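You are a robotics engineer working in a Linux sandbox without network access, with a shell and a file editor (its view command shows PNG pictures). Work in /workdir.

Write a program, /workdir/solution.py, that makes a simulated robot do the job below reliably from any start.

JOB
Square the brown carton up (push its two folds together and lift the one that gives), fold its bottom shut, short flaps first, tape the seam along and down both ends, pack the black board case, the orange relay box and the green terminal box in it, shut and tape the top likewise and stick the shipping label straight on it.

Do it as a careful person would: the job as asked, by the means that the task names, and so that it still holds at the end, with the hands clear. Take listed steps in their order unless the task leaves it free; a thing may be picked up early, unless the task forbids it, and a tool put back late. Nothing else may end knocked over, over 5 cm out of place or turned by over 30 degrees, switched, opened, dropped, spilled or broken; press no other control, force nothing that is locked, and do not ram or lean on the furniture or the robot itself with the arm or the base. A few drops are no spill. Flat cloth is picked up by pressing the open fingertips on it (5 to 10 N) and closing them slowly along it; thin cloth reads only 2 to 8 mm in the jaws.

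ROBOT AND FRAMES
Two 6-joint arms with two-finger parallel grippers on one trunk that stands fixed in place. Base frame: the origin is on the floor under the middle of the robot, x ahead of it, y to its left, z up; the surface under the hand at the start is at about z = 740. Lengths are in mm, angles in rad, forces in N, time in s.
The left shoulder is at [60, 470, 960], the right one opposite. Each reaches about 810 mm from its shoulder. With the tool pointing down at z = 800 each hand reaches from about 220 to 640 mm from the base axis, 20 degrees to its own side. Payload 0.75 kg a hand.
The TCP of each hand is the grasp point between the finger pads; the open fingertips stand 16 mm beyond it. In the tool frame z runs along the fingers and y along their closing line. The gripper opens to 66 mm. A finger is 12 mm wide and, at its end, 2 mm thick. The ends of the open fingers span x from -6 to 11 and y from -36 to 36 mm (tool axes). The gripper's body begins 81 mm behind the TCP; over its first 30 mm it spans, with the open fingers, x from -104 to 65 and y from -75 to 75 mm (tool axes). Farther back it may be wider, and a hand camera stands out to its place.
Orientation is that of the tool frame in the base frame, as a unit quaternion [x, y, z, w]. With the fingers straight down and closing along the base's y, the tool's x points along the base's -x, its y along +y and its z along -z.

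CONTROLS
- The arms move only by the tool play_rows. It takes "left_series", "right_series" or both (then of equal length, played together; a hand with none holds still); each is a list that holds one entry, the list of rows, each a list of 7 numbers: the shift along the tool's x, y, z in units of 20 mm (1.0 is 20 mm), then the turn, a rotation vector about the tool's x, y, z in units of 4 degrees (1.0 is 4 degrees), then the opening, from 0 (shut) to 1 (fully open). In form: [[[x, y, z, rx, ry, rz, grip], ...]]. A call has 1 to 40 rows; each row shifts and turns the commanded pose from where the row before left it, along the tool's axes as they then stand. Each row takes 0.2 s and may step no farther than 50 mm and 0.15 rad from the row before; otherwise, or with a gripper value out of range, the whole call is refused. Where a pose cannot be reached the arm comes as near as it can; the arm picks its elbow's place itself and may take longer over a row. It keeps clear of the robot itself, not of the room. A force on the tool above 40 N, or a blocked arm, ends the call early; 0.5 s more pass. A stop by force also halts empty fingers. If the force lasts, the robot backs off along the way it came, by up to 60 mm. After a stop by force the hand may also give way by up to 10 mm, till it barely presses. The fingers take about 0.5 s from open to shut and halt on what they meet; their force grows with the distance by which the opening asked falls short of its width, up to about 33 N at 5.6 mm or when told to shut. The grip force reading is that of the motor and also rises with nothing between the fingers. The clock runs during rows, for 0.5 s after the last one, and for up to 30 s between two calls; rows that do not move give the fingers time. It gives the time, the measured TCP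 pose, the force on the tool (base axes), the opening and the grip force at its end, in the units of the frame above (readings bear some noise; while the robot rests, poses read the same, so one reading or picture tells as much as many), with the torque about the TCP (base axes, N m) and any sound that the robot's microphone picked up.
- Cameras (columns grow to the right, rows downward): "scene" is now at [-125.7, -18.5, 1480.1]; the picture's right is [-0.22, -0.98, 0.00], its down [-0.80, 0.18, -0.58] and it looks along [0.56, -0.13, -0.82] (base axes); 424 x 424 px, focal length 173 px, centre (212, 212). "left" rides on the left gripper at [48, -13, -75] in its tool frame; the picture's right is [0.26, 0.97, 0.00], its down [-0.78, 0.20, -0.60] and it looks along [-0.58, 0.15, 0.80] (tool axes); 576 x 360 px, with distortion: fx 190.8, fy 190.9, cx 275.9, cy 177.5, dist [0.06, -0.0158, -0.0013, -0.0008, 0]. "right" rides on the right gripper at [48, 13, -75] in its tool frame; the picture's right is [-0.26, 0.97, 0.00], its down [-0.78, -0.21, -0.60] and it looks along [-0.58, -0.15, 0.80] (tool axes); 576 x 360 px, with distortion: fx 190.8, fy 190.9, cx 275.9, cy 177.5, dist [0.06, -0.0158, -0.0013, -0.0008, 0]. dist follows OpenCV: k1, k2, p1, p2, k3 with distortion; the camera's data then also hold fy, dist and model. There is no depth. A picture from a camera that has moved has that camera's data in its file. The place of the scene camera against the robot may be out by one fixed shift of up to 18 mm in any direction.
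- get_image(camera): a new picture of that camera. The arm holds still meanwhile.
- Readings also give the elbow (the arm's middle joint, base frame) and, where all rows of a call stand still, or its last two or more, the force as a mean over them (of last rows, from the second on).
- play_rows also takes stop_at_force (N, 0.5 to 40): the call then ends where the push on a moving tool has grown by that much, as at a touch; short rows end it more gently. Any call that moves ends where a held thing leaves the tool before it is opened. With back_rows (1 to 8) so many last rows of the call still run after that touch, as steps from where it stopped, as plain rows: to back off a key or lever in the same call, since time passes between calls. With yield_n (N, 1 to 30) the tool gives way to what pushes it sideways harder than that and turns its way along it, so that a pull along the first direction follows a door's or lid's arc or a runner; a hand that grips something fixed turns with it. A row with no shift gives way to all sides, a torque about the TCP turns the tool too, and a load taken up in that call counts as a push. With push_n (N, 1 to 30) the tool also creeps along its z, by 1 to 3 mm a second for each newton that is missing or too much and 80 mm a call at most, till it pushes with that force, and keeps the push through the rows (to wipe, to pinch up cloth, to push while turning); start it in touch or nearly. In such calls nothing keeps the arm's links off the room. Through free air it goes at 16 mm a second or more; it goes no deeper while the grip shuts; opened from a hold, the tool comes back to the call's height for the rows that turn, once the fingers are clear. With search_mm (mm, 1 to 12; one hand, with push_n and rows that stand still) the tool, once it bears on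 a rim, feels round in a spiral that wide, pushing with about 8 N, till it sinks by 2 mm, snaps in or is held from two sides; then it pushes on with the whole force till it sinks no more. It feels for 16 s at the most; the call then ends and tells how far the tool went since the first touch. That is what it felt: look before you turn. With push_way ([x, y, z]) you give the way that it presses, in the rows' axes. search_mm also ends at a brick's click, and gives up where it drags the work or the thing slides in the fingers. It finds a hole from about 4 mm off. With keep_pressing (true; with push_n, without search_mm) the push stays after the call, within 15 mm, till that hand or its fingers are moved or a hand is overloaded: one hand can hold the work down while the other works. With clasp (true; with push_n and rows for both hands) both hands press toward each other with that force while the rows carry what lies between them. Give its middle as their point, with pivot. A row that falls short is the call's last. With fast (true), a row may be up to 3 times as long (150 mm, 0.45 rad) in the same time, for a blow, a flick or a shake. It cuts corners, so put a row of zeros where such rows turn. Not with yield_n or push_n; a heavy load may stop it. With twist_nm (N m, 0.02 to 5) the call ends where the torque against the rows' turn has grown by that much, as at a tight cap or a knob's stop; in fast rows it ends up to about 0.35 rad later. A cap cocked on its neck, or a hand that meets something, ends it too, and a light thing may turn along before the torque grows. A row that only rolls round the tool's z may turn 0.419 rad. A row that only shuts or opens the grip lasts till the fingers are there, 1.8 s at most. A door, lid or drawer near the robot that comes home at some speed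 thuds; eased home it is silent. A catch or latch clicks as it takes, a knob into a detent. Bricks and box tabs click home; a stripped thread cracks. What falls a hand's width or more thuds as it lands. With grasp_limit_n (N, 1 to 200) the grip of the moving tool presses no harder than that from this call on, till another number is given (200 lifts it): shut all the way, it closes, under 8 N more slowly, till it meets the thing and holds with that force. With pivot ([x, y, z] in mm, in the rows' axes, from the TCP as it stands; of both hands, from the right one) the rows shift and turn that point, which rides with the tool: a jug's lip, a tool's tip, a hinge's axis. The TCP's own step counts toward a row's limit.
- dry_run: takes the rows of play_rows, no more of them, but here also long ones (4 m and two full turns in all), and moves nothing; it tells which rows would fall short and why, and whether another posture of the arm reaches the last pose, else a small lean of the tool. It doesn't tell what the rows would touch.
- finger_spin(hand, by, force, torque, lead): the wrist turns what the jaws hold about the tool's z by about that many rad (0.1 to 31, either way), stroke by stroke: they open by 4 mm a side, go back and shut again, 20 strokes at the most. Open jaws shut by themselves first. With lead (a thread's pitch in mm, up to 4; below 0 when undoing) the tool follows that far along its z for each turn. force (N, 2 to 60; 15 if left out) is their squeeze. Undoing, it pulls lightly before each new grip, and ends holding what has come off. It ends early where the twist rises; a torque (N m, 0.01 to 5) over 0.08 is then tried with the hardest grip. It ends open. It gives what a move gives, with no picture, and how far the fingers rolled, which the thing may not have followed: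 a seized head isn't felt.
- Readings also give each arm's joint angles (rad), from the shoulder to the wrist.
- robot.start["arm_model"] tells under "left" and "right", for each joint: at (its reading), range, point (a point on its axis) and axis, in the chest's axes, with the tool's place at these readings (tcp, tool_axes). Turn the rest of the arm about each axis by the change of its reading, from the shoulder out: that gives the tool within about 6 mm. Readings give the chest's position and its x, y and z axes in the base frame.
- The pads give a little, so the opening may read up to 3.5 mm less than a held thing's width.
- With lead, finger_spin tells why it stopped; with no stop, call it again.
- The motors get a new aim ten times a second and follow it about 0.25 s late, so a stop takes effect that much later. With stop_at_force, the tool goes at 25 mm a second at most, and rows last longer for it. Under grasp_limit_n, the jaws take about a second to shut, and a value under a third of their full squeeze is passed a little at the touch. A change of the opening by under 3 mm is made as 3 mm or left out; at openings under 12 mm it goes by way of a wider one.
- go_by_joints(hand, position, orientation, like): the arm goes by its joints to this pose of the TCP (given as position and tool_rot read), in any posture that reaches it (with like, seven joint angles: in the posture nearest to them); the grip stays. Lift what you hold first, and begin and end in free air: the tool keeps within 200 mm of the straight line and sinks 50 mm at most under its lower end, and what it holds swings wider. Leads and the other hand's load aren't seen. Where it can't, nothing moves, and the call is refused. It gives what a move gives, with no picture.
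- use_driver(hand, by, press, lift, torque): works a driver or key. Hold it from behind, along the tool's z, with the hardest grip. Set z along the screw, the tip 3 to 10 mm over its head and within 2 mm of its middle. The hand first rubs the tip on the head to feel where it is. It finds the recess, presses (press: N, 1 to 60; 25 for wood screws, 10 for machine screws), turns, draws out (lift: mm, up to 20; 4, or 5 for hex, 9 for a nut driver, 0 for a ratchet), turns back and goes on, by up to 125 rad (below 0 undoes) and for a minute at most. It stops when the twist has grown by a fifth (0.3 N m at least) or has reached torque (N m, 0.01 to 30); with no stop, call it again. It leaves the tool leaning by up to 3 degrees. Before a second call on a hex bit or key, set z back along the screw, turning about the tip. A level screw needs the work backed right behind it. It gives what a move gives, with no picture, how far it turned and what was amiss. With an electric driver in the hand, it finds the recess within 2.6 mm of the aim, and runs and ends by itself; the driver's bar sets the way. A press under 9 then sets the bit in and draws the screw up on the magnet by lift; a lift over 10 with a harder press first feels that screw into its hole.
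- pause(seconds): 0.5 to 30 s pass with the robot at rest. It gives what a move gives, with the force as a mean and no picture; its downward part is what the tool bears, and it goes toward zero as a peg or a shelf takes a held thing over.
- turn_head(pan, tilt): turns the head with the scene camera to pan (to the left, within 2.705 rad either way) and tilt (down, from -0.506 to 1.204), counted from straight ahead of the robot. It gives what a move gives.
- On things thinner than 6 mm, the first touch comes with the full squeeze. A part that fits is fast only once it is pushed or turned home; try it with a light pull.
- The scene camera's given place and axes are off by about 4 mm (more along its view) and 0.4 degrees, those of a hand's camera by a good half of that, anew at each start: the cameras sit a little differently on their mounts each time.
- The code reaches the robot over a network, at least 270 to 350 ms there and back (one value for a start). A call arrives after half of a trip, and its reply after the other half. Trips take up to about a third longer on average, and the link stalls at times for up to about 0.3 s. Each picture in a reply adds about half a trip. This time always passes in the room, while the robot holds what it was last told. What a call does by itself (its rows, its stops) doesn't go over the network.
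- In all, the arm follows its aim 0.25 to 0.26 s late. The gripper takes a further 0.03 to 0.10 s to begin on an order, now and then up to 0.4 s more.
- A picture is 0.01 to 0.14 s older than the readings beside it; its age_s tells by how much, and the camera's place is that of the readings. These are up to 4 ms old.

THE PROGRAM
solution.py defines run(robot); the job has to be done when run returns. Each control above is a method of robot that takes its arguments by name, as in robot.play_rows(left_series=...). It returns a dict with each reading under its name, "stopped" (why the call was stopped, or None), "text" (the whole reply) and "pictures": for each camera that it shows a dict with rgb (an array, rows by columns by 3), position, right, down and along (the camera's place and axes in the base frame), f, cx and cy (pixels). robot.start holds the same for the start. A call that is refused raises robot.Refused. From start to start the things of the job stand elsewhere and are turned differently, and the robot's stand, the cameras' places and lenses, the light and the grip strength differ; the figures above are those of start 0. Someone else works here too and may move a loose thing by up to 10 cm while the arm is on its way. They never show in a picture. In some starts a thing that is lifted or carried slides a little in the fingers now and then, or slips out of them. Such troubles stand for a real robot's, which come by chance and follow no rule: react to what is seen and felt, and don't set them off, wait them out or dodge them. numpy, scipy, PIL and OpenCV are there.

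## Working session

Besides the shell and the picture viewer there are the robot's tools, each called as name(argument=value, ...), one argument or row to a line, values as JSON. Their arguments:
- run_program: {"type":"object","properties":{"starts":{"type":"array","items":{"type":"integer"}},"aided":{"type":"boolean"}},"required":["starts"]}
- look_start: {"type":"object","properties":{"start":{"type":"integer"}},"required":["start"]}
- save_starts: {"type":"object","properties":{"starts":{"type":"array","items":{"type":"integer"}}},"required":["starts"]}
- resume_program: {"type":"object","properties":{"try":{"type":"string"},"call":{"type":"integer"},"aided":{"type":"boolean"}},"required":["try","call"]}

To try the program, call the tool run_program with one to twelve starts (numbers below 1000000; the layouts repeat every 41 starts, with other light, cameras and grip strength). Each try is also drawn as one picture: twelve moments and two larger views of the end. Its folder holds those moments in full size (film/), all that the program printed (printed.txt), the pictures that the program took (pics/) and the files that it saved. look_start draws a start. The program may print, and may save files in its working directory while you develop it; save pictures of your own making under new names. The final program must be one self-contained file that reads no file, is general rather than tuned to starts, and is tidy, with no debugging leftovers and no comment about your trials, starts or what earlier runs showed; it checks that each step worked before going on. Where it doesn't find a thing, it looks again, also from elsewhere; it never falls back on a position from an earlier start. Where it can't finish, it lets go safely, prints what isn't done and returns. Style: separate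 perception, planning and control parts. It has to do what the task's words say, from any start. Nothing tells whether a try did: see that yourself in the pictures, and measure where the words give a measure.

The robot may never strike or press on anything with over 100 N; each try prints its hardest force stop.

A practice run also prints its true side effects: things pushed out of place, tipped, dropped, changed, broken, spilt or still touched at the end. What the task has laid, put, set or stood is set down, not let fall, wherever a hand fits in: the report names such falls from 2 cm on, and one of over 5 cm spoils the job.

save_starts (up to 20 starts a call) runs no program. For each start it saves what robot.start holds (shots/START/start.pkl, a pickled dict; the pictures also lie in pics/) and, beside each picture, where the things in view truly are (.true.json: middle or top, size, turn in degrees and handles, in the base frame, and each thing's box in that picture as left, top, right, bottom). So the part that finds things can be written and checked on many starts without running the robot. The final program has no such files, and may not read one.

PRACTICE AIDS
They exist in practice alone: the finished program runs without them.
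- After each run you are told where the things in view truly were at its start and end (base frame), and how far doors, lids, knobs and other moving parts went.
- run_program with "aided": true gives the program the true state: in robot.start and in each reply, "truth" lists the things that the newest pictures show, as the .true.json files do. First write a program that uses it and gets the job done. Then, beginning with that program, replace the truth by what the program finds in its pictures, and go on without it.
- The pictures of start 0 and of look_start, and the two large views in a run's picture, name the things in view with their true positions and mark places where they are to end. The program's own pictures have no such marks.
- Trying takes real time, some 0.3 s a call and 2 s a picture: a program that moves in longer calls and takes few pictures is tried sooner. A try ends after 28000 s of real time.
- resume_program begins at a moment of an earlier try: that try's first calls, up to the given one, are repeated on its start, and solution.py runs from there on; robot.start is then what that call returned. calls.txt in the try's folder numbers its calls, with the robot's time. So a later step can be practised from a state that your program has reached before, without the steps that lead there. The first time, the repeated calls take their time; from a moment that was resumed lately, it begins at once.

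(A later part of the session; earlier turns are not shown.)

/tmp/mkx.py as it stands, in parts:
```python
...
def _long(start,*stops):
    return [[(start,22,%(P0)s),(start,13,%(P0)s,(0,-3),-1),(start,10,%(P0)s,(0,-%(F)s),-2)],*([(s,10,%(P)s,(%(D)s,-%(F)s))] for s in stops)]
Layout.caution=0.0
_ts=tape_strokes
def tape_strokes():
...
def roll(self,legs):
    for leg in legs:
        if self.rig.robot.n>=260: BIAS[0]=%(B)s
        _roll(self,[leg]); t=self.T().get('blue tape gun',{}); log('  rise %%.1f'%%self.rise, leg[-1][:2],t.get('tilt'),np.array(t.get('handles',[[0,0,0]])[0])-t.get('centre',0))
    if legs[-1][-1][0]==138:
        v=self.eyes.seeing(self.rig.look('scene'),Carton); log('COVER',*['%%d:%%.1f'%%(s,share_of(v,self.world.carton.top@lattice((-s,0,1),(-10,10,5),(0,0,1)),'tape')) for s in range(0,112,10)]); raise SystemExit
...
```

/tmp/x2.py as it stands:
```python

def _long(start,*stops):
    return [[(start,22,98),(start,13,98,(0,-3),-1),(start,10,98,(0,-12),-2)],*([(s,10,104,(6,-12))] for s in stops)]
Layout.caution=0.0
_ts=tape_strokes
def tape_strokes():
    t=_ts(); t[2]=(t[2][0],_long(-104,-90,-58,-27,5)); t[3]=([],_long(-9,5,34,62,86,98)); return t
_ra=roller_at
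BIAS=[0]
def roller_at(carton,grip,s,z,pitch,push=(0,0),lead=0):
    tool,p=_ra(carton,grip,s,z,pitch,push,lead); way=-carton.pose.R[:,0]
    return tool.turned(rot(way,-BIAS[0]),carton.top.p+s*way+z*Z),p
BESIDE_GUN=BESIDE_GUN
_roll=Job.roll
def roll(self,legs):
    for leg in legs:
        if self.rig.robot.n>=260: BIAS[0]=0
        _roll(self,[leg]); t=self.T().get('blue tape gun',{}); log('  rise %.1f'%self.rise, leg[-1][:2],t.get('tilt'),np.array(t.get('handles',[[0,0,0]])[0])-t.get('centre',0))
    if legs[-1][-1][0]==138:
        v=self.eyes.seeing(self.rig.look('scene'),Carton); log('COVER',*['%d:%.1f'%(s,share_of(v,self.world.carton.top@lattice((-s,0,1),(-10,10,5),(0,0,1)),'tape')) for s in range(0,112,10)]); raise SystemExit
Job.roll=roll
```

```bash
cd /workdir && sed -i 's/^_ts=tape_strokes/Layout.caution=0.0\n_ts=tape_strokes/' /tmp/mkx.py && python3 /tmp/mkx.py && ./mk 79_19 5 264 exp=/tmp/x2.py && sed -n 1,169p src/dev.py
```

```text
resume 079_start19 call 264
11:08:51 2862 lines
# ---------------------------------------------------------------- dev only
import pickle, glob, os, io, time, traceback, builtins
np.set_printoptions(precision=1,suppress=True,linewidth=200)
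SHAPES={s.name:s for s in (FEEDER,GUN,LABEL)}|{n+'+'*i:s for n,ss in BOXES.items() for i,s in enumerate(ss)}
TRUE_NAME={GUN:'blue tape gun'}
class _P(pickle.Pickler):
    def persistent_id(s,o):
        if isinstance(o,Shape): return ('shape',[k for k,s in SHAPES.items() if s is o][0])
        if isinstance(o,type) and o.__name__ in ('Pose','Carton','Arm','BenchMap','Layout','World'): return ('class',o.__name__)
class _U(pickle.Unpickler):
    def persistent_load(s,k): return SHAPES[k[1]] if k[0]=='shape' else globals()[k[1]]
def dumps(o): f=io.BytesIO(); _P(f,4).dump(o); return f.getvalue()
def loads(b): return _U(io.BytesIO(b)).load()
def snapshot(job,full=True):
    rest={k:v for k,v in job.__dict__.items() if k not in ('rig','eyes','hands','world','left','right') and not callable(v) and (full or k!='layout')}
    return dumps(({h:a.__dict__ for h,a in job.rig.arms.items()},(job.rig.mounts,job.rig.gains),job.world,rest))
def restore(job,b):
    arms,m,world,rest=loads(b)
    if isinstance(m,dict): job.rig.mounts=m
    else: job.rig.mounts,job.rig.gains=m
    for h in HANDS: job.rig.arms[h].__dict__.update(arms[h])
    job.world.__dict__.update(world.__dict__); job.__dict__.update(rest)
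    if job.layout: job.layout.world=job.world
def run_dir(run):
    ds=glob.glob('/workdir/runs/*'); num=lambda d:int(os.path.basename(d).split('_')[0])
    if '_' in run and not run.startswith('_'): a,b=run.split('_'); return [d for d in ds if num(d)==int(a) and d.endswith('_start'+b.replace('start',''))][0]
    if run.startswith('_'): ds=[d for d in ds if d.endswith('_start'+run[1:])]
    elif run!='last': ds=[d for d in ds if num(d)==int(run)]
    return max(ds,key=num)
def records(run,upto=10**9):
    """all records of a run, with those of the runs it was resumed from"""
    f=open(run_dir(run)+'/calls.pkl','rb')
    try:
        while 1:
            r=pickle.load(f)
            if r[0]=='parent': yield from records(r[2],min(upto,r[1]))
            elif r[1]>upto: return
            else: yield r
    except (EOFError,pickle.UnpicklingError): pass
LOG=None
SNAP=lambda n,job:False
def log(*a): builtins.print(*a,file=LOG,flush=True)
I_=lambda v:'('+' '.join('%.0f'%x for x in v)+')'
class Tap:
    def __init__(s,robot,start,old={},n=0):
        s.robot,s.start,s.old,s.n=robot,start,old,n; s.Refused=robot.Refused if robot else RuntimeError
        s.out=open('calls.pkl','wb') if robot else open(os.devnull,'wb'); s.warned=False; s.reply=None
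    def put(s,*r): pickle.dump(r,s.out); s.out.flush()
    def snap(s,cams=('scene','left','right')):
        if s.robot is None or s.n+1 in s.old: return
        for c in cams: r=s.robot.get_image(camera=c); s.n+=1; s.put('call',s.n,'get_image',dict(camera=c,auto=True),r)
        log('!#%d auto pictures'%s.n)
    def __getattr__(s,name):
        def f(**kw):
            s.reply=None
            while s.n+1 in s.old and s.old[s.n+1][1].get('auto'): s.n+=1; s.put('call',s.n,*s.old[s.n])
            s.live=s.n+1 not in s.old
            if s.n+1 in s.old:
                n0,k0,r=s.old.pop(s.n+1) if s.robot else s.old[s.n+1]
                if n0!=name or k0.get('camera')!=kw.get('camera'): raise SystemExit('replay: call %d is %s, was %s'%(s.n+1,name,n0))
                for k in kw:
                    if not s.warned and k.endswith('series') and (k not in k0 or np.shape(kw[k])!=np.shape(k0[k]) or np.abs(np.array(kw[k])-k0[k]).max()>.02): log('! replay differs from call',s.n+1); s.warned=True
                kw=k0
            elif s.robot is None: raise SystemExit('end of record')
            else: r=getattr(s.robot,name)(**kw)
            s.n+=1; s.put('call',s.n,name,kw,r); s.reply=r
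            return r
        return f
def true_carton(T,seen):
    A=[];B=[]
    for n,v in (('front bottom flap',-X),('front top flap',X),('back bottom flap',X),('back top flap',-X),('left wall',-Y),('back wall',-Y)):
        n='brown carton '+n
        if n in seen: A.append(v); B.append(T[n]['axis'])
    if 'brown carton' not in seen or len(A)<2 or np.linalg.matrix_rank(A)<2: return None
    R=Rotation.align_vectors(B,A)[0].as_matrix(); th=T['brown carton left wall']['now']; F=Pose(vec(*T['brown carton']['centre'])+1.6*R[:,2],R)
    return F,Pose(F@vec(75*np.cos(np.radians(th)),0,75*np.sin(np.radians(th))),R),th
def instrument(job,tap):
    rig,eyes,W=job.rig,job.eyes,job.world; T={}; said={}; S=dict(seen=set(),t=0)
    def state():
        o=''
        for n in sorted(S['seen']):
            t=T[n]
            if 'now' in t and n not in('brown carton back wall','brown carton right wall') and abs(t['now']-said.get(n,0))>(1.5 if 'wall' in n else 3): said[n]=t['now']; o+=' '+''.join(w[0] for w in n.split()[2:-1]).upper()+('w=%.0f' if 'wall' in n else '=%.0f')%t['now']
            if 'now' not in t and 'centre' in t and 'yaw' in t:
                v=np.r_[t['centre'],t['yaw'],t.get('tilt',0)]
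                if np.abs(v-said.get(n,0)).max()>2.5 and not (n=='blue tape gun' and 'right' in W.loads): o+=' |%s %s y%d t%s'%(n.split()[-1 if n[:2] in('br','sh','la') or 'gun' in n else 0],I_(t['centre']),t['yaw'],t.get('tilt')); said[n]=v
        return o
    call0=rig.call
    def call(name,**kw):
        targets={h:a.target for h,a in rig.arms.items()}
        try: return call0(name,**kw)
        finally:
            r=tap.reply
            if r:
                for t in r.get('truth') or []: T[t['name']]=t
                S['seen']={t['name'] for t in r.get('truth') or []}; S['t']=r.get('time_s',S['t'])
                extra=[l for l in r['text'].split('\n') if not l.startswith(('time_s','left_','right_','chest','head','left joints','right joints','stops so far','stopped in'))] if name!='get_image' else []
                o='#%d'%tap.n+(' '+kw['camera'] if name=='get_image' else ' J' if name!='play_rows' else '')
                for h,a in rig.arms.items():
                    if h+'_series' in kw or kw.get('hand')==h:
                        m=a.pose; o+=' %s%s e%s%.0f'%(h[0].upper(),I_(m.p),I_(m.p-targets[h].p),m.gap(targets[h])[1])+(' F%s'%I_(r[h+'_wrist_force']) if a.push.any() or r['stopped'] else '')+(' g%.1f'%a.gap if a.gap>a.opening+.8 else '')
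                log(('!' if extra or r['stopped'] else '')+o+state(),*[e[:160] for e in extra],(r['stopped'] or '')[:70])
                if name=='play_rows' and (r['stopped'] or len(next(iter(kw.values()))[0])<40 and any(h+'_series' in kw and a.pose.gap(targets[h])[0]>20 for h,a in rig.arms.items())) or SNAP(tap.n,job): tap.snap()
    rig.call=call
    def told(name,args,r):
        if name in('carton','flat_carton','calibrate'):
            c=W.carton; o='' if c is None else '%s %s a%.0f %s'%({LYING:'ly',BOTTOM_UP:'bu',UPRIGHT:'up'}[c.stance],I_(c.place),c.angle,I_(c.upper)); t=true_carton(T,S['seen'])
            if t and c: F,B,th=t; o+=' err%s a%.0f'%(I_(np.r_[(c.pose.p-B.p),wrap(c.place[2]-place_of(B)[2])]),th)
            if name=='calibrate': o+=' '+' '.join(I_(10*np.degrees(a.zero)) for a in rig.arms.values())+I_(rig.mounts['scene'].p)
            return o
        if name in('thing','closely'):
            shs=[a for a in args if isinstance(a,Shape)]; sh=([s for s in shs if s in W.places]+shs)[0]; p=W.places.get(sh); n=TRUE_NAME.get(sh,sh.name); o=sh.name.split()[0]+(str(BOXES[sh.name].index(sh) or '') if isinstance(sh,Box) else '')
            if p: o+=I_(place_of(p))
            if p and n in S['seen']: d=place_of(p)-vec(*T[n]['centre'][:2],T[n]['yaw']+90*(sh is FEEDER)); d[2]=wrap(d[2],sh.period); o+=' err'+I_(d)
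            return o
        if name=='gun_grip': d=r.inv()@GUN_GRIP; return I_(d.p)+I_(np.degrees(rotvec(d.R)))
        if name=='bench': return 'near %.0f left %.0f leaflet %s'%(W.map.near,W.map.left,I_(W.map.leaflet[0].p))
        return ' '.join(a for a in args if isinstance(a,str))
    scores=[]
    def scored(name):
        g=globals()[name]; g=getattr(g,'plain',g)
        def w(*a,**k): r=g(*a,**k); scores.append('%s%.2f'%(name[0],r[1])); return r
        w.plain=g; globals()[name]=w
    for name in ('search','fit_carton','fit_thing','fit_gun_grip'): scored(name)
    def watch(name):
        g=getattr(eyes,name)
        def w(*a,**k):
            n0=tap.n; before=snapshot(job,False); t0=time.process_time(); scores.clear(); r=g(*a,**k)
            tap.put('eye',tap.n,name,n0,dumps(([x.camera if isinstance(x,View) else None if name=='calibrate' else x for x in a],k)),before,snapshot(job,False),bool(a) and isinstance(a[0],View))
            log('*%d %s'%(tap.n,name),told(name,a,r),'' if r is True or r is None or isinstance(r,Pose) else 'NO' if r is False or r is np.False_ else '' if r is np.True_ else np.round(r,2) if np.ndim(r)==0 and not isinstance(r,Carton) else '',*scores,'%.0fs'%(time.process_time()-t0) if time.process_time()-t0>2 else ''); return r
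        setattr(eyes,name,w)
    for name in vars(Eyes):
        if name not in('seeing','views') and not name.startswith('_'): watch(name)
    def say(*a): log('!',*a)
    globals()['print']=say; job.T,job.S=(lambda:T),(lambda:S)
    return S
def dev_run(robot,run=None,step=0,call=None,stop=None,tap=None):
    """run from the beginning of a step of an earlier try, replaying up to call"""
    global LOG
    LOG=open('log.txt','w') if robot else None
    state=None
    if run:
        old={}
        for r in records(run,call if call is not None else 10**9):
            if r[0]=='start': start=r[2]
            if r[0]=='step' and r[2]==step: n,state=r[1],r[3]; old={}; 
            if r[0]=='call' and state and (call is not None or robot is None): old[r[1]]=r[2:]
        tap=Tap(robot,start,old,n); tap.put('parent',n,run)
    else: tap=Tap(robot,robot.start); tap.put('start',0,robot.start)
    job=Job(tap); S=instrument(job,tap)
    if state: restore(job,state)
    steps=job.steps()
    def marked(i,what,f):
        first=[True]
        def w():
            if first: first.pop(); tap.put('step',tap.n,i,snapshot(job))
            log('@%d %s (#%d, %.0f s, cpu %.0f)'%(i,what,tap.n,S['t'],time.process_time()))
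            if i==stop: raise SystemExit
            try: f()
            except Trouble:
                log('! at',' < '.join('%s:%d'%(x.name,x.lineno) for x in traceback.extract_tb(__import__('sys').exc_info()[2])[::-1] if x.name not in('w','call'))[:170]); raise
            if i==1: log('* layout',*(I_(getattr(job.layout,k)) for k in('flat','work','pack')))
        return what,w
    job.steps=lambda:[marked(i,*s) for i,s in enumerate(steps)][step:]
    try: globals().get('experiment',Job.run)(job)
    except SystemExit as e: log('! exit',e)
    except Exception: log('!',traceback.format_exc()); raise
    log('@end (#%d, %.0f s, cpu %.0f)'%(tap.n,S['t'],time.process_time()))
    return job
```

resume_program(
  try="079_start19",
  call=264,
  aided=true,
)

```text
start 19: the program ran to its end; ended at 707 s after 19 calls; force stops 0; side effects: sp carton back bottom is still touched; sp gun is still touched; picture: runs/081_start19/film.png
truly, at the start (base frame, mm): black board case middle [364.0, 158.0, 753.0], turned -99.0 degrees; brown carton inside top [472.0, -198.0, 818.0], turned -94.0 degrees; orange relay box middle [331.0, -16.0, 757.0], turned -43.0 degrees; green terminal box middle [493.0, -19.0, 755.0], turned 78.0 degrees; shipping label middle [533.0, 107.0, 815.0], turned -62.0 degrees; brown carton back bottom flap middle [418.0, -345.0, 751.0], turned to 0.0 degrees (shut 90.0, open 0.0); brown carton back wall middle [504.0, -351.0, 751.0], turned to 178.0 degrees (shut 90.0, open 0.0); brown carton front bottom flap middle [427.0, -195.0, 742.0], turned to 0.0 degrees (shut 90.0, open 0.0); brown carton left bottom flap middle [434.0, -161.0, 748.0], turned to 0.0 degrees (shut 90.0, open 0.0); brown carton back top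 flap middle [590.0, -356.0, 751.0], turned to 0.0 degrees (shut 90.0, open 0.0); brown carton left wall middle [516.0, -166.0, 748.0], turned to 2.0 degrees (shut 90.0, open 0.0); brown carton front top flap middle [600.0, -207.0, 742.0], turned to 0.0 degrees (shut 90.0, open 0.0); brown carton left top flap middle [598.0, -171.0, 748.0], turned to 0.0 degrees (shut 90.0, open 0.0); blue tape gun middle [476.0, -628.0, 769.0], turned 13.0 degrees; label feeder middle [556.0, 120.0, 777.0], turned -62.0 degrees; carton leaflet middle [760.0, -196.0, 873.0], turned -93.0 degrees
truly, at the end (base frame, mm): brown carton middle [312.0, -201.0, 864.0], turned -66.0 degrees; black board case middle [364.0, 158.0, 753.0], turned -99.0 degrees; brown carton inside top [382.0, -170.0, 906.0], turned -66.0 degrees; green terminal box middle [309.0, -412.0, 755.0], turned 91.0 degrees; shipping label middle [533.0, 107.0, 815.0], turned -62.0 degrees; brown carton left bottom flap middle [351.0, -106.0, 908.0], turned to 90.0 degrees (shut 90.0, open 0.0); brown carton back bottom flap middle [419.0, -159.0, 912.0], turned to 90.3 degrees (shut 90.0, open 0.0); blue tape gun middle [276.0, 47.0, 996.0], turned -68.0 degrees; brown carton back wall middle [454.0, -143.0, 864.0], turned to 92.3 degrees (shut 90.0, open 0.0); brown carton left wall middle [337.0, -70.0, 864.0], turned to 87.7 degrees (shut 90.0, open 0.0); brown carton front bottom flap middle [347.0, -185.0, 912.0], turned to 90.3 degrees (shut 90.0, open 0.0); brown carton left top flap middle [337.0, -70.0, 781.0], turned to 0.0 degrees (shut 90.0, open 0.0); brown carton front top flap middle [311.0, -201.0, 778.0], turned to -0.5 degrees (shut 90.0, open 0.0); label feeder middle [556.0, 120.0, 777.0],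 turned -62.0 degrees; carton leaflet middle [760.0, -196.0, 873.0], turned -93.0 degrees
truly, parts that move: brown carton back bottom flap turns from 90 (shut) to 0 (open) degrees: 0 at the start, 0 to 90.3 on the way, 90.3 at the end; brown carton back wall turns from 90 (shut) to 0 (open) degrees: 178 at the start, 92.3 to 178 on the way, 92.3 at the end; brown carton front bottom flap turns from 90 (shut) to 0 (open) degrees: 0 at the start, 0 to 90.3 on the way, 90.3 at the end; brown carton left bottom flap turns from 90 (shut) to 0 (open) degrees: 0 at the start, 0 to 90 on the way, 90 at the end; brown carton back top flap turns from 90 (shut) to 0 (open) degrees: 0 at the start, 0 to 0 on the way, 0 at the end; brown carton left wall turns from 90 (shut) to 0 (open) degrees: 2 at the start, 2 to 87.7 on the way, 87.7 at the end; brown carton front top flap turns from 90 (shut) to 0 (open) degrees: 0 at the start, -3 to 0 on the way, -0.5 at the end; brown carton left top flap turns from 90 (shut) to 0 (open) degrees: 0 at the start, 0 to 0 on the way, 0 at the end
```

```bash
cd /workdir && v/xl 250
```

```text
/workdir/runs/081_start19 11:11:38
#250 R(531 -460 1004) e(2 -2 3)2 F(1 0 1) g19.2 
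  rise 0.0 (-138, -9) 95 [ 25. -56.  73.]
#251 R(529 -459 999) e(-0 -0 -1)0 F(3 -1 0) g19.2 
!#252 R(522 -447 994) e(-1 -1 -5)2 F(7 -8 -5) g19.5 heard: rip 
  rise 0.0 (-124, -11) 94 [ 24. -57.  72.]
!#253 R(521 -446 973) e(-2 0 -4)3 F(4 -7 2) g19.8 heard: rip 
  rise 0.0 (-124, -32) 94 [ 24. -56.  73.]
#254 R(521 -446 959) e(-2 0 -5)3 F(2 -6 1) g19.8 
  rise 0.0 (-124, -45) 94 [ 24. -55.  74.]
#255 R(474 -338 1120) e(9 -15 -7)5 F(12 0 -6) g19.5 
#256 R(466 -322 1122) e(1 0 -5)2 F(11 2 -5) g19.5 
  rise 0.0 (-104, 22) 92 [-4.  0. 95.]
#257 right 
#258 scene 
#259 left 
*259 gun_grip (2 -1 -7)(-2 -4 -2)  f0.55 
#260 scene 
*260 carton bu (381 -181 -65) a87 (90 90 90 90) err(-7 -2 0 0) a88  f0.77 
#261 R(465 -321 1120) e(1 1 -7)1 F(4 -1 -12) g19.5 
  rise 0.0 (-104, 22) 90 [ 0.  0. 95.]
#262 R(464 -321 1129) e(-0 1 2)0 F(4 -0 -11) g19.5 
#263 R(465 -324 1129) e(1 -2 2)1 F(3 0 1) g19.5 
#264 R(464 -320 1127) e(-1 1 0)1 F(-1 1 -1) g19.5 
!#265 R(467 -324 1115) e(3 -2 -0)4 F(3 0 11) g19.5 heard: snap, rip 
  rise -0.2 (-104, 10) 90 [ 2. -3. 95.]
!#266 R(464 -315 1103) e(-3 12 -5)3 F(1 1 8) g19.5 heard: rip 
  rise -3.5 (-90, 10) 89 [  9. -13.  94.]
!#267 R(450 -291 1103) e(-3 8 -2)3 F(8 0 4) g19.5 heard: rip 
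  rise -4.6 (-58, 10) 89 [  9. -13.  94.]
!#268 R(439 -268 1103) e(-1 2 -0)2 F(-1 -6 9) g19.5 heard: rip 
  rise -4.7 (-27, 10) 89 [  9. -12.  94.]
!#269 R(426 -239 1104) e(-1 2 1)2 F(-1 -8 6) g19.5 heard: rip 
  rise -4.2 (5, 10) 88 [  9. -11.  94.]
#271 scene 
*271 carton bu (379 -175 -66) a87 (90 90 90 90) err(-5 -2 0 -0) a88  f0.95 
!#277 R(413 -209 1105) e(1 0 1)1 F(1 -8 7) g19.5 heard: rip 
  rise -3.3 (34, 10) 87 [10. -9. 94.]
!#278 R(400 -182 1105) e(-1 1 1)1 F(1 -8 8) g19.5 heard: rip 
  rise -2.6 (62, 10) 87 [10. -9. 94.]
#279 R(391 -160 1104) e(0 1 -1)1 F(1 -9 6) g19.5 
  rise -3.3 (86, 10) 87 [10. -9. 94.]
#280 R(376 -138 1097) e(-10 13 -7)2 F(-1 0 -1) g19.5 
  rise -8.4 (98, 10) 86 [12. -9. 94.]
#281 R(300 36 1094) e(33 -78 90)31 F(-1 -12 -4) g19.2 
#282 R(267 111 1006) e(-0 -3 2)3 F(1 -15 -2) g19.2 
  rise 0.0 (138, -13) 88 [-34.  84.  28.]
#283 scene 
COVER 0:1.0 10:1.0 20:1.0 30:1.0 40:1.0 50:1.0 60:1.0 70:1.0 80:0.0 90:nan 100:nan 110:nan
! exit 
@end (#283, 706 s, cpu 8)
```

```bash
cd /workdir && python3 /tmp/mkx.py P=96 P0=94 B=3 D=4 && ./mk 79_19 5 264 exp=/tmp/x2.py
```

```text
resume 079_start19 call 264
11:11:46 2862 lines
```

resume_program(
  try="079_start19",
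  call=264,
  aided=true,
)

```text
start 19: the program ran to its end; ended at 720 s after 48 calls; force stops 0; side effects: sp carton back bottom is still touched; sp gun is still touched; picture: runs/082_start19/film.png
truly, at the start (base frame, mm): black board case middle [364.0, 158.0, 753.0], turned -99.0 degrees; brown carton inside top [472.0, -198.0, 818.0], turned -94.0 degrees; orange relay box middle [331.0, -16.0, 757.0], turned -43.0 degrees; green terminal box middle [493.0, -19.0, 755.0], turned 78.0 degrees; shipping label middle [533.0, 107.0, 815.0], turned -62.0 degrees; brown carton back bottom flap middle [418.0, -345.0, 751.0], turned to 0.0 degrees (shut 90.0, open 0.0); brown carton back wall middle [504.0, -351.0, 751.0], turned to 178.0 degrees (shut 90.0, open 0.0); brown carton front bottom flap middle [427.0, -195.0, 742.0], turned to 0.0 degrees (shut 90.0, open 0.0); brown carton left bottom flap middle [434.0, -161.0, 748.0], turned to 0.0 degrees (shut 90.0, open 0.0); brown carton back top flap middle [590.0, -356.0, 751.0], turned to 0.0 degrees (shut 90.0, open 0.0); brown carton left wall middle [516.0, -166.0, 748.0], turned to 2.0 degrees (shut 90.0, open 0.0); brown carton front top flap middle [600.0, -207.0, 742.0], turned to 0.0 degrees (shut 90.0, open 0.0); brown carton left top flap middle [598.0, -171.0, 748.0], turned to 0.0 degrees (shut 90.0, open 0.0); blue tape gun middle [476.0, -628.0, 769.0], turned 13.0 degrees; label feeder middle [556.0, 120.0, 777.0], turned -62.0 degrees; carton leaflet middle [760.0, -196.0, 873.0], turned -93.0 degrees
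truly, at the end (base frame, mm): brown carton middle [311.0, -204.0, 864.0], turned -66.0 degrees; brown carton inside top [381.0, -172.0, 906.0], turned -66.0 degrees; shipping label middle [533.0, 107.0, 815.0], turned -62.0 degrees; brown carton left bottom flap middle [350.0, -108.0, 908.0], turned to 90.0 degrees (shut 90.0, open 0.0); brown carton back bottom flap middle [418.0, -161.0, 912.0], turned to 90.3 degrees (shut 90.0, open 0.0); brown carton back wall middle [453.0, -146.0, 864.0], turned to 92.3 degrees (shut 90.0, open 0.0); brown carton left wall middle [336.0, -73.0, 864.0], turned to 87.7 degrees (shut 90.0, open 0.0); blue tape gun middle [263.0, 5.0, 1001.0], turned -67.0 degrees; brown carton front bottom flap middle [346.0, -188.0, 912.0], turned to 90.3 degrees (shut 90.0, open 0.0); brown carton left top flap middle [336.0, -73.0, 781.0], turned to 0.0 degrees (shut 90.0, open 0.0); brown carton back top flap middle [453.0, -146.0, 778.0], turned to -0.3 degrees (shut 90.0, open 0.0); brown carton front top flap middle [312.0, -204.0, 778.0], turned to 1.8 degrees (shut 90.0, open 0.0); label feeder middle [556.0, 120.0, 777.0], turned -62.0 degrees; carton leaflet middle [760.0, -196.0, 873.0], turned -93.0 degrees
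truly, parts that move: brown carton back bottom flap turns from 90 (shut) to 0 (open) degrees: 0 at the start, 0 to 90.3 on the way, 90.3 at the end; brown carton back wall turns from 90 (shut) to 0 (open) degrees: 178 at the start, 92.3 to 178 on the way, 92.3 at the end; brown carton front bottom flap turns from 90 (shut) to 0 (open) degrees: 0 at the start, 0 to 90.3 on the way, 90.3 at the end; brown carton left bottom flap turns from 90 (shut) to 0 (open) degrees: 0 at the start, 0 to 90 on the way, 90 at the end; brown carton back top flap turns from 90 (shut) to 0 (open) degrees: 0 at the start, -0.3 to 4.3 on the way, -0.3 at the end; brown carton left wall turns from 90 (shut) to 0 (open) degrees: 2 at the start, 2 to 87.7 on the way, 87.7 at the end; brown carton front top flap turns from 90 (shut) to 0 (open) degrees: 0 at the start, -5.1 to 1.8 on the way, 1.8 at the end; brown carton left top flap turns from 90 (shut) to 0 (open) degrees: 0 at the start, 0 to 0 on the way, 0 at the end
```

```bash
cd /workdir && v/xl 265
```

```text
/workdir/runs/082_start19 11:14:20
!#265 R(467 -328 1108) e(18 -14 -11)10 F(4 0 7) g24.2 FT=-3 heard: snap, rip 
!#268 auto pictures
  rise -7.5 (-104, 10) 90 [ 10. -28.  91.]
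#269 R(465 -327 1108) e(19 -19 -2)9 F(7 -6 17) g22.1 
!#272 auto pictures
  rise -9.0 (-90, 10) 90 [ 10. -28.  91.]
#273 R(457 -311 1117) e(24 -33 8)10 F(8 -10 18) g19.5 |carton (319 -207 864) y-65 t90 
!#276 auto pictures
  rise -3.3 (-58, 10) 90 [  7. -22.  92.]
!#277 R(444 -281 1121) e(24 -30 7)10 F(3 -8 13) g17.7 heard: rip 
!#280 auto pictures
  rise 1.4 (-27, 10) 90 [  5. -18.  93.]
!#281 R(427 -247 1121) e(21 -26 2)11 F(0 -11 12) g17.7 heard: rip 
!#284 auto pictures
  rise 3.0 (5, 10) 90 [  6. -17.  94.]
#286 scene 
*286 carton bu (381 -176 -65) a87 (90 90 90 90) err(-6 -3 0 -0) a88  f0.93 
!#288 L(408 -86 958) e(-0 -0 -1)0 heard: rip 
!#291 R(414 -217 1122) e(21 -27 2)11 F(-1 -10 12) g17.9 heard: rip 
!#294 auto pictures
  rise 4.0 (34, 10) 90 [  6. -16.  93.]
!#295 R(404 -192 1122) e(22 -28 1)11 F(1 -9 11) g17.7 BT=4 heard: rip 
!#298 auto pictures
  rise 4.0 (62, 10) 89 [  6. -15.  94.]
!#299 R(394 -170 1123) e(22 -28 1)11 F(0 -11 10) g17.7 heard: rip 
!#302 auto pictures
  rise 4.0 (86, 10) 89 [  7. -15.  94.]
#303 R(392 -163 1124) e(24 -32 3)10 F(0 -11 10) g17.7 
!#306 auto pictures
  rise 4.0 (98, 10) 89 [  5. -12.  94.]
#307 R(307 7 1110) e(45 -103 105)40 F(-1 -7 -4) g17.4 |carton (311 -204 864) y-66 t90 BT=-0 FT=2 
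#308 R(261 88 1035) e(-1 -22 30)12 F(-0 -9 -2) g17.2 
!#311 auto pictures
  rise 0.0 (138, -13) 91 [-33.  79.  41.]
#312 scene 
COVER 0:1.0 10:1.0 20:1.0 30:1.0 40:1.0 50:1.0 60:1.0 70:1.0 80:nan 90:nan 100:nan 110:nan
! exit 
@end (#312, 718 s, cpu 8)
```

```bash
cd /workdir && sed -i 's/return \[\[(start,22,%(P0)s),/return [[(start,22,98),/; s/robot.n>=260/robot.n>=264/' /tmp/mkx.py && python3 /tmp/mkx.py P=96 P0=94 B=3 D=4 && ./mk 79_19 5 264 exp=/tmp/x2.py
```

```text
resume 079_start19 call 264
11:14:39 2862 lines
```

resume_program(
  try="079_start19",
  call=264,
  aided=true,
)

```text
start 19: the program ran to its end; ended at 731 s after 33 calls; force stops 0; side effects: sp carton back bottom is still touched; sp gun is still touched; picture: runs/083_start19/film.png
truly, at the start (base frame, mm): black board case middle [364.0, 158.0, 753.0], turned -99.0 degrees; brown carton inside top [472.0, -198.0, 818.0], turned -94.0 degrees; orange relay box middle [331.0, -16.0, 757.0], turned -43.0 degrees; green terminal box middle [493.0, -19.0, 755.0], turned 78.0 degrees; shipping label middle [533.0, 107.0, 815.0], turned -62.0 degrees; brown carton back bottom flap middle [418.0, -345.0, 751.0], turned to 0.0 degrees (shut 90.0, open 0.0); brown carton back wall middle [504.0, -351.0, 751.0], turned to 178.0 degrees (shut 90.0, open 0.0); brown carton front bottom flap middle [427.0, -195.0, 742.0], turned to 0.0 degrees (shut 90.0, open 0.0); brown carton left bottom flap middle [434.0, -161.0, 748.0], turned to 0.0 degrees (shut 90.0, open 0.0); brown carton back top flap middle [590.0, -356.0, 751.0], turned to 0.0 degrees (shut 90.0, open 0.0); brown carton left wall middle [516.0, -166.0, 748.0], turned to 2.0 degrees (shut 90.0, open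 0.0); brown carton front top flap middle [600.0, -207.0, 742.0], turned to 0.0 degrees (shut 90.0, open 0.0); brown carton left top flap middle [598.0, -171.0, 748.0], turned to 0.0 degrees (shut 90.0, open 0.0); blue tape gun middle [476.0, -628.0, 769.0], turned 13.0 degrees; label feeder middle [556.0, 120.0, 777.0], turned -62.0 degrees; carton leaflet middle [760.0, -196.0, 873.0], turned -93.0 degrees
truly, at the end (base frame, mm): brown carton middle [315.0, -207.0, 864.0], turned -65.0 degrees; black board case middle [364.0, 158.0, 753.0], turned -99.0 degrees; brown carton inside top [384.0, -175.0, 906.0], turned -65.0 degrees; shipping label middle [533.0, 107.0, 815.0], turned -62.0 degrees; brown carton left bottom flap middle [354.0, -112.0, 908.0], turned to 90.0 degrees (shut 90.0, open 0.0); brown carton back bottom flap middle [422.0, -165.0, 912.0], turned to 90.3 degrees (shut 90.0, open 0.0); blue tape gun middle [275.0, 40.0, 1000.0], turned -66.0 degrees; brown carton back wall middle [457.0, -149.0, 864.0], turned to 92.4 degrees (shut 90.0, open 0.0); brown carton left wall middle [339.0, -77.0, 864.0], turned to 87.6 degrees (shut 90.0, open 0.0); brown carton front bottom flap middle [349.0, -192.0, 912.0], turned to 90.3 degrees (shut 90.0, open 0.0); brown carton left top flap middle [339.0, -77.0, 781.0], turned to 0.0 degrees (shut 90.0, open 0.0); brown carton back top flap middle [456.0, -150.0, 778.0], turned to 1.6 degrees (shut 90.0, open 0.0); brown carton front top flap middle [314.0, -208.0, 778.0], turned to -1.1 degrees (shut 90.0, open 0.0); label feeder middle [556.0, 120.0, 777.0], turned -62.0 degrees; carton leaflet middle [760.0, -196.0, 873.0], turned -93.0 degrees
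truly, parts that move: brown carton back bottom flap turns from 90 (shut) to 0 (open) degrees: 0 at the start, 0 to 90.3 on the way, 90.3 at the end; brown carton back wall turns from 90 (shut) to 0 (open) degrees: 178 at the start, 92.4 to 178 on the way, 92.4 at the end; brown carton front bottom flap turns from 90 (shut) to 0 (open) degrees: 0 at the start, 0 to 90.3 on the way, 90.3 at the end; brown carton left bottom flap turns from 90 (shut) to 0 (open) degrees: 0 at the start, 0 to 90 on the way, 90 at the end; brown carton back top flap turns from 90 (shut) to 0 (open) degrees: 0 at the start, 0 to 1.8 on the way, 1.6 at the end; brown carton left wall turns from 90 (shut) to 0 (open) degrees: 2 at the start, 2 to 87.6 on the way, 87.6 at the end; brown carton front top flap turns from 90 (shut) to 0 (open) degrees: 0 at the start, -3 to 0 on the way, -1.1 at the end; brown carton left top flap turns from 90 (shut) to 0 (open) degrees: 0 at the start, 0 to 0 on the way, 0 at the end
```

```bash
cd /workdir && v/xl 265; grep differs runs/083*/log.txt
```

```text
/workdir/runs/083_start19 11:17:25
!#265 R(453 -318 1121) e(3 -4 2)4 F(2 -2 10) g19.2 heard: snap, rip 
  rise 1.2 (-104, 10) 93 [-6.  0. 95.]
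!#266 R(446 -301 1115) e(-1 6 -4)3 F(6 0 6) g19.5 heard: rip 
  rise -1.2 (-90, 10) 91 [ 0. -4. 95.]
#267 R(431 -273 1113) e(-2 6 -3)4 F(4 -1 8) g19.5 
  rise -3.6 (-58, 10) 90 [ 2. -4. 95.]
#268 R(417 -245 1112) e(-3 5 -2)4 F(-3 -5 3) g19.5 
  rise -4.8 (-27, 10) 89 [ 4. -4. 95.]
#269 R(403 -217 1111) e(-3 5 -1)4 F(-2 -7 6) g19.5 
  rise -5.8 (5, 10) 89 [ 4. -5. 95.]
#271 scene 
*271 carton bu (381 -181 -66) a87 (90 90 90 90) err(-5 -3 0 -0) a88  f0.95 
!#276 R(390 -190 1109) e(-4 5 -3)4 F(-2 -6 5) g19.8 heard: snap 
  rise -7.8 (34, 10) 89 [ 5. -6. 94.]
#277 R(379 -166 1109) e(-3 4 -0)5 F(-1 -6 4) g19.8 
  rise -7.9 (62, 10) 89 [ 6. -7. 95.]
#278 R(371 -145 1110) e(-2 3 0)3 F(-0 -7 6) g19.8 
  rise -7.7 (86, 10) 88 [ 6. -3. 95.]
#279 R(368 -138 1112) e(1 -1 3)2 F(0 -9 8) g20.0 
  rise -5.9 (98, 10) 87 [ 5.  0. 95.]
#280 R(416 -240 1121) e(1 1 -0)0 F(7 9 -6) g19.5 
  rise -5.9 (-9, 22) 90 [ 0. -1. 96.]
#281 right 
#282 scene 
#283 left 
*283 gun_grip (2 -0 -9)(1 1 0)  f0.42 
#284 scene 
*284 carton bu (381 -181 -66) a87 (90 90 90 90) err(-5 -3 0 -0) a88  f0.90 
#285 R(417 -239 1124) e(0 1 2)1 F(1 1 2) g19.2 
  rise -5.9 (-9, 22) 95 [-10.  -1.  95.]
#286 R(417 -241 1121) e(1 -1 -1)0 F(2 1 2) g19.2 
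!#287 R(416 -240 1120) e(-1 -0 -2)1 F(1 1 -10) g19.2 heard: rip 
#288 R(416 -239 1122) e(-1 1 -0)1 F(-7 -4 -4) g19.2 
#289 R(412 -229 1124) e(1 -1 10)3 F(1 0 15) g19.5 
  rise 1.3 (-9, 10) 95 [-12.   5.  94.]
!#290 R(404 -214 1118) e(-4 7 -1)2 F(-0 -2 2) g19.5 heard: rip 
  rise 0.3 (5, 10) 91 [-3.  1. 95.]
!#291 R(393 -189 1118) e(-3 6 -0)2 F(-2 -6 6) g19.5 heard: rip 
  rise 0.2 (34, 10) 89 [-1.  3. 96.]
#292 R(381 -163 1117) e(-3 7 -0)2 F(-0 -6 5) g19.5 
  rise -0.0 (62, 10) 89 [ 1.  2. 95.]
#293 R(371 -142 1116) e(-4 5 -1)2 F(-1 -7 6) g19.5 
  rise -0.9 (86, 10) 89 [ 0.  3. 95.]
#294 R(363 -130 1115) e(-7 6 -2)2 F(-3 -6 7) g19.8 
  rise -2.2 (98, 10) 88 [ 1.  4. 95.]
!#295 R(297 27 1093) e(32 -79 88)30 F(0 -10 -4) g19.2 heard: snap 
#296 R(265 103 1007) e(0 -3 2)2 F(0 -14 -1) g19.2 
  rise 0.0 (138, -13) 90 [-37.  84.  22.]
#297 scene 
COVER 0:1.0 10:1.0 20:1.0 30:1.0 40:0.2 50:0.0 60:0.0 70:0.0 80:0.0 90:nan 100:nan 110:nan
! exit 
@end (#297, 730 s, cpu 8)
```

```bash
cd /workdir && cat src/things.py && cat v/tapes.py && cat v/tilts.py && cat v/show.py
```

```text
# ---------------------------------------------------------------- models: the other things
def block(low, high):
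    """A block is the pose of its middle and half its size."""
    low, high = np.array(low, float), np.array(high, float)
    return Pose((low + high) / 2), (high - low) / 2


def disc(x, y, radius, low, high, count):
    """Blocks that together make an upright cylinder."""
    half = vec(radius, radius * np.tan(np.pi / 2 / count), (high - low) / 2)
    return [(Pose((x, y, (low + high) / 2), rot(Z, 180 * k / count)), half) for k in range(count)]


def placed(pose, blocks):
    return [(pose @ place, half) for place, half in blocks]


def lattice(*ranges):
    return np.array(list(itertools.product(*(np.linspace(*r) for r in ranges))))


def points_on(blocks, spacing=40):
    return np.vstack([pose @ lattice(*((-h, h, int(2 * h / spacing) + 2) for h in half)) for pose, half in blocks])


class Shape:
    """A rigid thing: a few blocks that hold it, and its blocks by their paint. Its origin lies on the bench when it rests."""

    def __init__(self, name, period, hull, **parts):
        self.name, self.period, self.hull, self.parts = name, period, hull, parts
        self.size = np.ptp(points_on(hull), axis=0)

    def painted(self, pose):
        return {paint: placed(pose, blocks) for paint, blocks in self.parts.items()}


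class Box(Shape):
    """A small box as it lies one way up; printed is the outward axis of its printed face, if that can show."""

    def __init__(self, name, paint, size, printed=None):
        self.paint, middle = paint, size[2] / 2 * Z
        body, face = [(Pose(middle), size / 2)], []
        if printed is not None:
            face = [(Pose(middle + printed * size / 2), size * vec(0.43, 0.39, 0.39) * (1 - printed))]
        super().__init__(name, 360 if printed is Y else 180, body, **{paint: body}, print=face)


def ways_to_lie(name, paint, length, width, height):
    """A box's shapes: with its print up, as it ought to lie, and the others in which it may land from a fall."""
    flat, on_side = vec(length, width, height), vec(length, height, width)
    return [Box(name, paint, *lie) for lie in ((flat, Z), (flat,), (on_side, Y), (on_side,))]


BOXES = {name: ways_to_lie(name, *looks) for name, *looks in (
    ("black board case", "black", 120, 54, 26), ("orange relay box", "orange", 82, 50, 34), ("green terminal box", "green", 72, 46, 30))}
LABEL = Shape("shipping label", 180, [block((-57, -38, 0), (57, 38, 0))], white=[block((-57, -38, 0), (57, 38, 0))])
LABEL_ON_FEEDER = Pose((-27, 0, 74.5))         # x runs from the label's free end into the feeder
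FEEDER = Shape("label feeder", 360, [block((-59, -60, 0), (59, 60, 75)), block((-86, -38, 55), (-59, 38, 75))],
               black=[block((-51, -59, 0), (56, 59, 72))], white=placed(LABEL_ON_FEEDER, LABEL.hull))
GUN = Shape("tape gun", 360, [block((-152, -28, 12), (-20, -5, 45)), block((-35, -45, 0), (93, 64, 56)),
                              block((93, -63, 0), (154, 10, 56))],
            steel=[block((-35, -36, 0), (110, -15, 3)), block((95, -63, 0), (154, -30, 3))],
            tape=disc(39.4, 10.6, 53, 4.5, 53.5, 12), hub=disc(39.4, 10.6, 35, 54, 55, 4), roller=disc(141, -50, 13, 4.5, 53.5, 2),
            blue=[(Pose((-85, -16.4, 28.5)), vec(65, 11, 16) - cut) for cut in ((1, 3, 0), (1, 0, 3))])
ROLLER = vec(141, -50, 29)                     # the middle of the gun's roller
GUN_GRIP = Pose((-55, -17, 20), axes(-Z, x=X))  # the tool's pose on the gun
"""tapes.py RUN...: each taping pass in short: r rip, S snap, . silent, | new look; with the roller's z force and miss"""
import sys,glob,re,os
for run in sys.argv[1:]:
  for d in sorted(glob.glob('/workdir/runs/%03d_*'%int(run))):
    o=''; step=''
    for l in open(d+'/log.txt'):
        if l.startswith('@'): step=l.split()[0]
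        if step not in('@5','@12'): continue
        if 'gun_grip' in l: o+=' | '
        elif m:=re.search(r'L\(.*R\(.*e\(\S+ \S+ (\S+)\)\d+ F\(\S+ \S+ (\S+)\)',l):
            if o: o+=('S' if 'snap' in l else '')+('r%s '%m[2] if 'rip' in l else '.%s '%m[2] if int(m[2])>3 or o.count('|')==3 else '.')
        elif 'share scene tape' in l: print(os.path.basename(d)[1:].replace('start',''),step,o,l.split()[-1]); o=''
"""tilts.py RUN...: the gun's true tilt, and its middle's height, at each leg of the taping"""
import sys; sys.path.insert(0,'/workdir/v')
from lib import *
import os,re
for run in sys.argv[1:]:
  for d in sorted(glob.glob('/workdir/runs/%03d_*'%int(run))):
    name=os.path.basename(d); G={}
    for r in records(name):
        if r[0]=='call':
            for t in r[4].get('truth') or []:
                if 'gun' in t['name']: G[r[1]]=t
    o=''; step=''
    for l in open(d+'/log.txt'):
        if l.startswith('@'): step=l.split()[0]
        if step not in('@5','@12'): continue
        if 'gun_grip' in l: o+=' | '
        elif m:=re.search(r'#(\d+) L\(.*R\(.*e\(\S+ \S+ (\S+)\)\d+ F\(\S+ \S+ (\S+)\)',l):
            t=G.get(int(m[1]))
            if o and (int(m[3])>0 or 'rip' in l): o+=('r' if 'rip' in l else '.')+('%d '%t['tilt'] if t else '? ')
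        elif 'share scene tape' in l: print(name[1:].replace('start',''),step,o,l.split()[-1],flush=True); o=''
"""show.py RUN cols scale calls... [o]  (o: overlay what the world held after the look); a:b ranges; cameras by s/l/r suffix"""
import sys; sys.path.insert(0,'/workdir/v')
from lib import *
run,cols,sc=sys.argv[1],int(sys.argv[2]),float(sys.argv[3]); a=sys.argv[4:]; over='o' in a; zoom=[float(x[1:]) for x in a if x[0]=='z']; at=[vec(*map(float,x[1:].split(','))) for x in a if x[0]=='@']
a=[x for x in a if x[0] not in 'oz@']
def want(n,cam):
    for x in a:
        c=x[-1] if x[-1] in 'slr' else None; x=x.rstrip('slr')
        if (c is None or c==cam[0]) and (int(x.split(':')[0] or 0)<=n<=int(x.split(':')[1] or 9999) if ':' in x else int(x)==n): return True
pics={}; after={}
for r in records(run):
    if r[0]=='start': start0=r[2]
    if r[0]=='call' and r[2]=='get_image' and want(r[1],r[3]['camera']): pics[r[1]]=(r[3]['camera'],r[4]['pictures'][r[3]['camera']])
    if r[0]=='eye':
        for n in range(r[3],r[1]+1):
            if n in pics and (n>r[3] or r[7]): after[n]=r[6]
W,H=int(576*sc),int(360*sc); ims=[]
for n,(cam,p) in pics.items():
    im=p['rgb']; M=np.array([[sc,0,(sc-1)/2],[0,sc,(sc-1)/2]]); v=View(p); focus=at[0] if at else vec(420,-150,800)
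    if n in after:
        job=Job(types.SimpleNamespace(start=start0)); restore(job,after[n]); v=View(p,job.rig.mounts[cam],job.rig.arms.get(cam))
    if cam=='scene' or zoom:
        u=v.project(focus[None])[0]; k=W/(p['f']*(1000 if cam=='scene' and not zoom else zoom[0])/np.linalg.norm(focus-v.pose.p)); M=np.array([[k,0,W/2-k*u[0]],[0,k,H/2-k*u[1]]])
    if cam!='scene' and p['down'][2]>-.3: M=-M; M[:,2]+=(W,H)
    im=cv2.warpAffine(im,M,(W,H),flags=cv2.INTER_CUBIC)
    if over and n in after:
        Wd=job.world; models=[s.painted(pose) for s,pose in Wd.places.items()]+[s.painted(job.rig.arms[h].pose@g.inv()) for h,(s,g) in Wd.loads.items()]+([Wd.carton.painted()] if Wd.carton else [])
        for m in models:
            for paint in m:
                o=Outline(m,paint,v.pose.p,[],8.); P=o.points[(o.points-v.pose.p)@v.pose.R[:,2]>10]
                for u in v.project(P)@M[:,:2].T+M[:,2]: cv2.circle(im,tuple(map(int,u.round())),1,(255,0,0),-1)
    cv2.putText(im,'#%d %s'%(n,cam[0]),(4,14),0,.5,(255,255,0),1,cv2.LINE_AA); ims.append(im)
tile(ims,min(cols,len(ims))); print(list(pics))
```

```bash
cd /workdir && python3 v/show.py 083_start19 2 1.6 281 282 283 297 z420 @400,-190,950 2>/dev/null
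```

```text
[281, 282, 283, 297]
```

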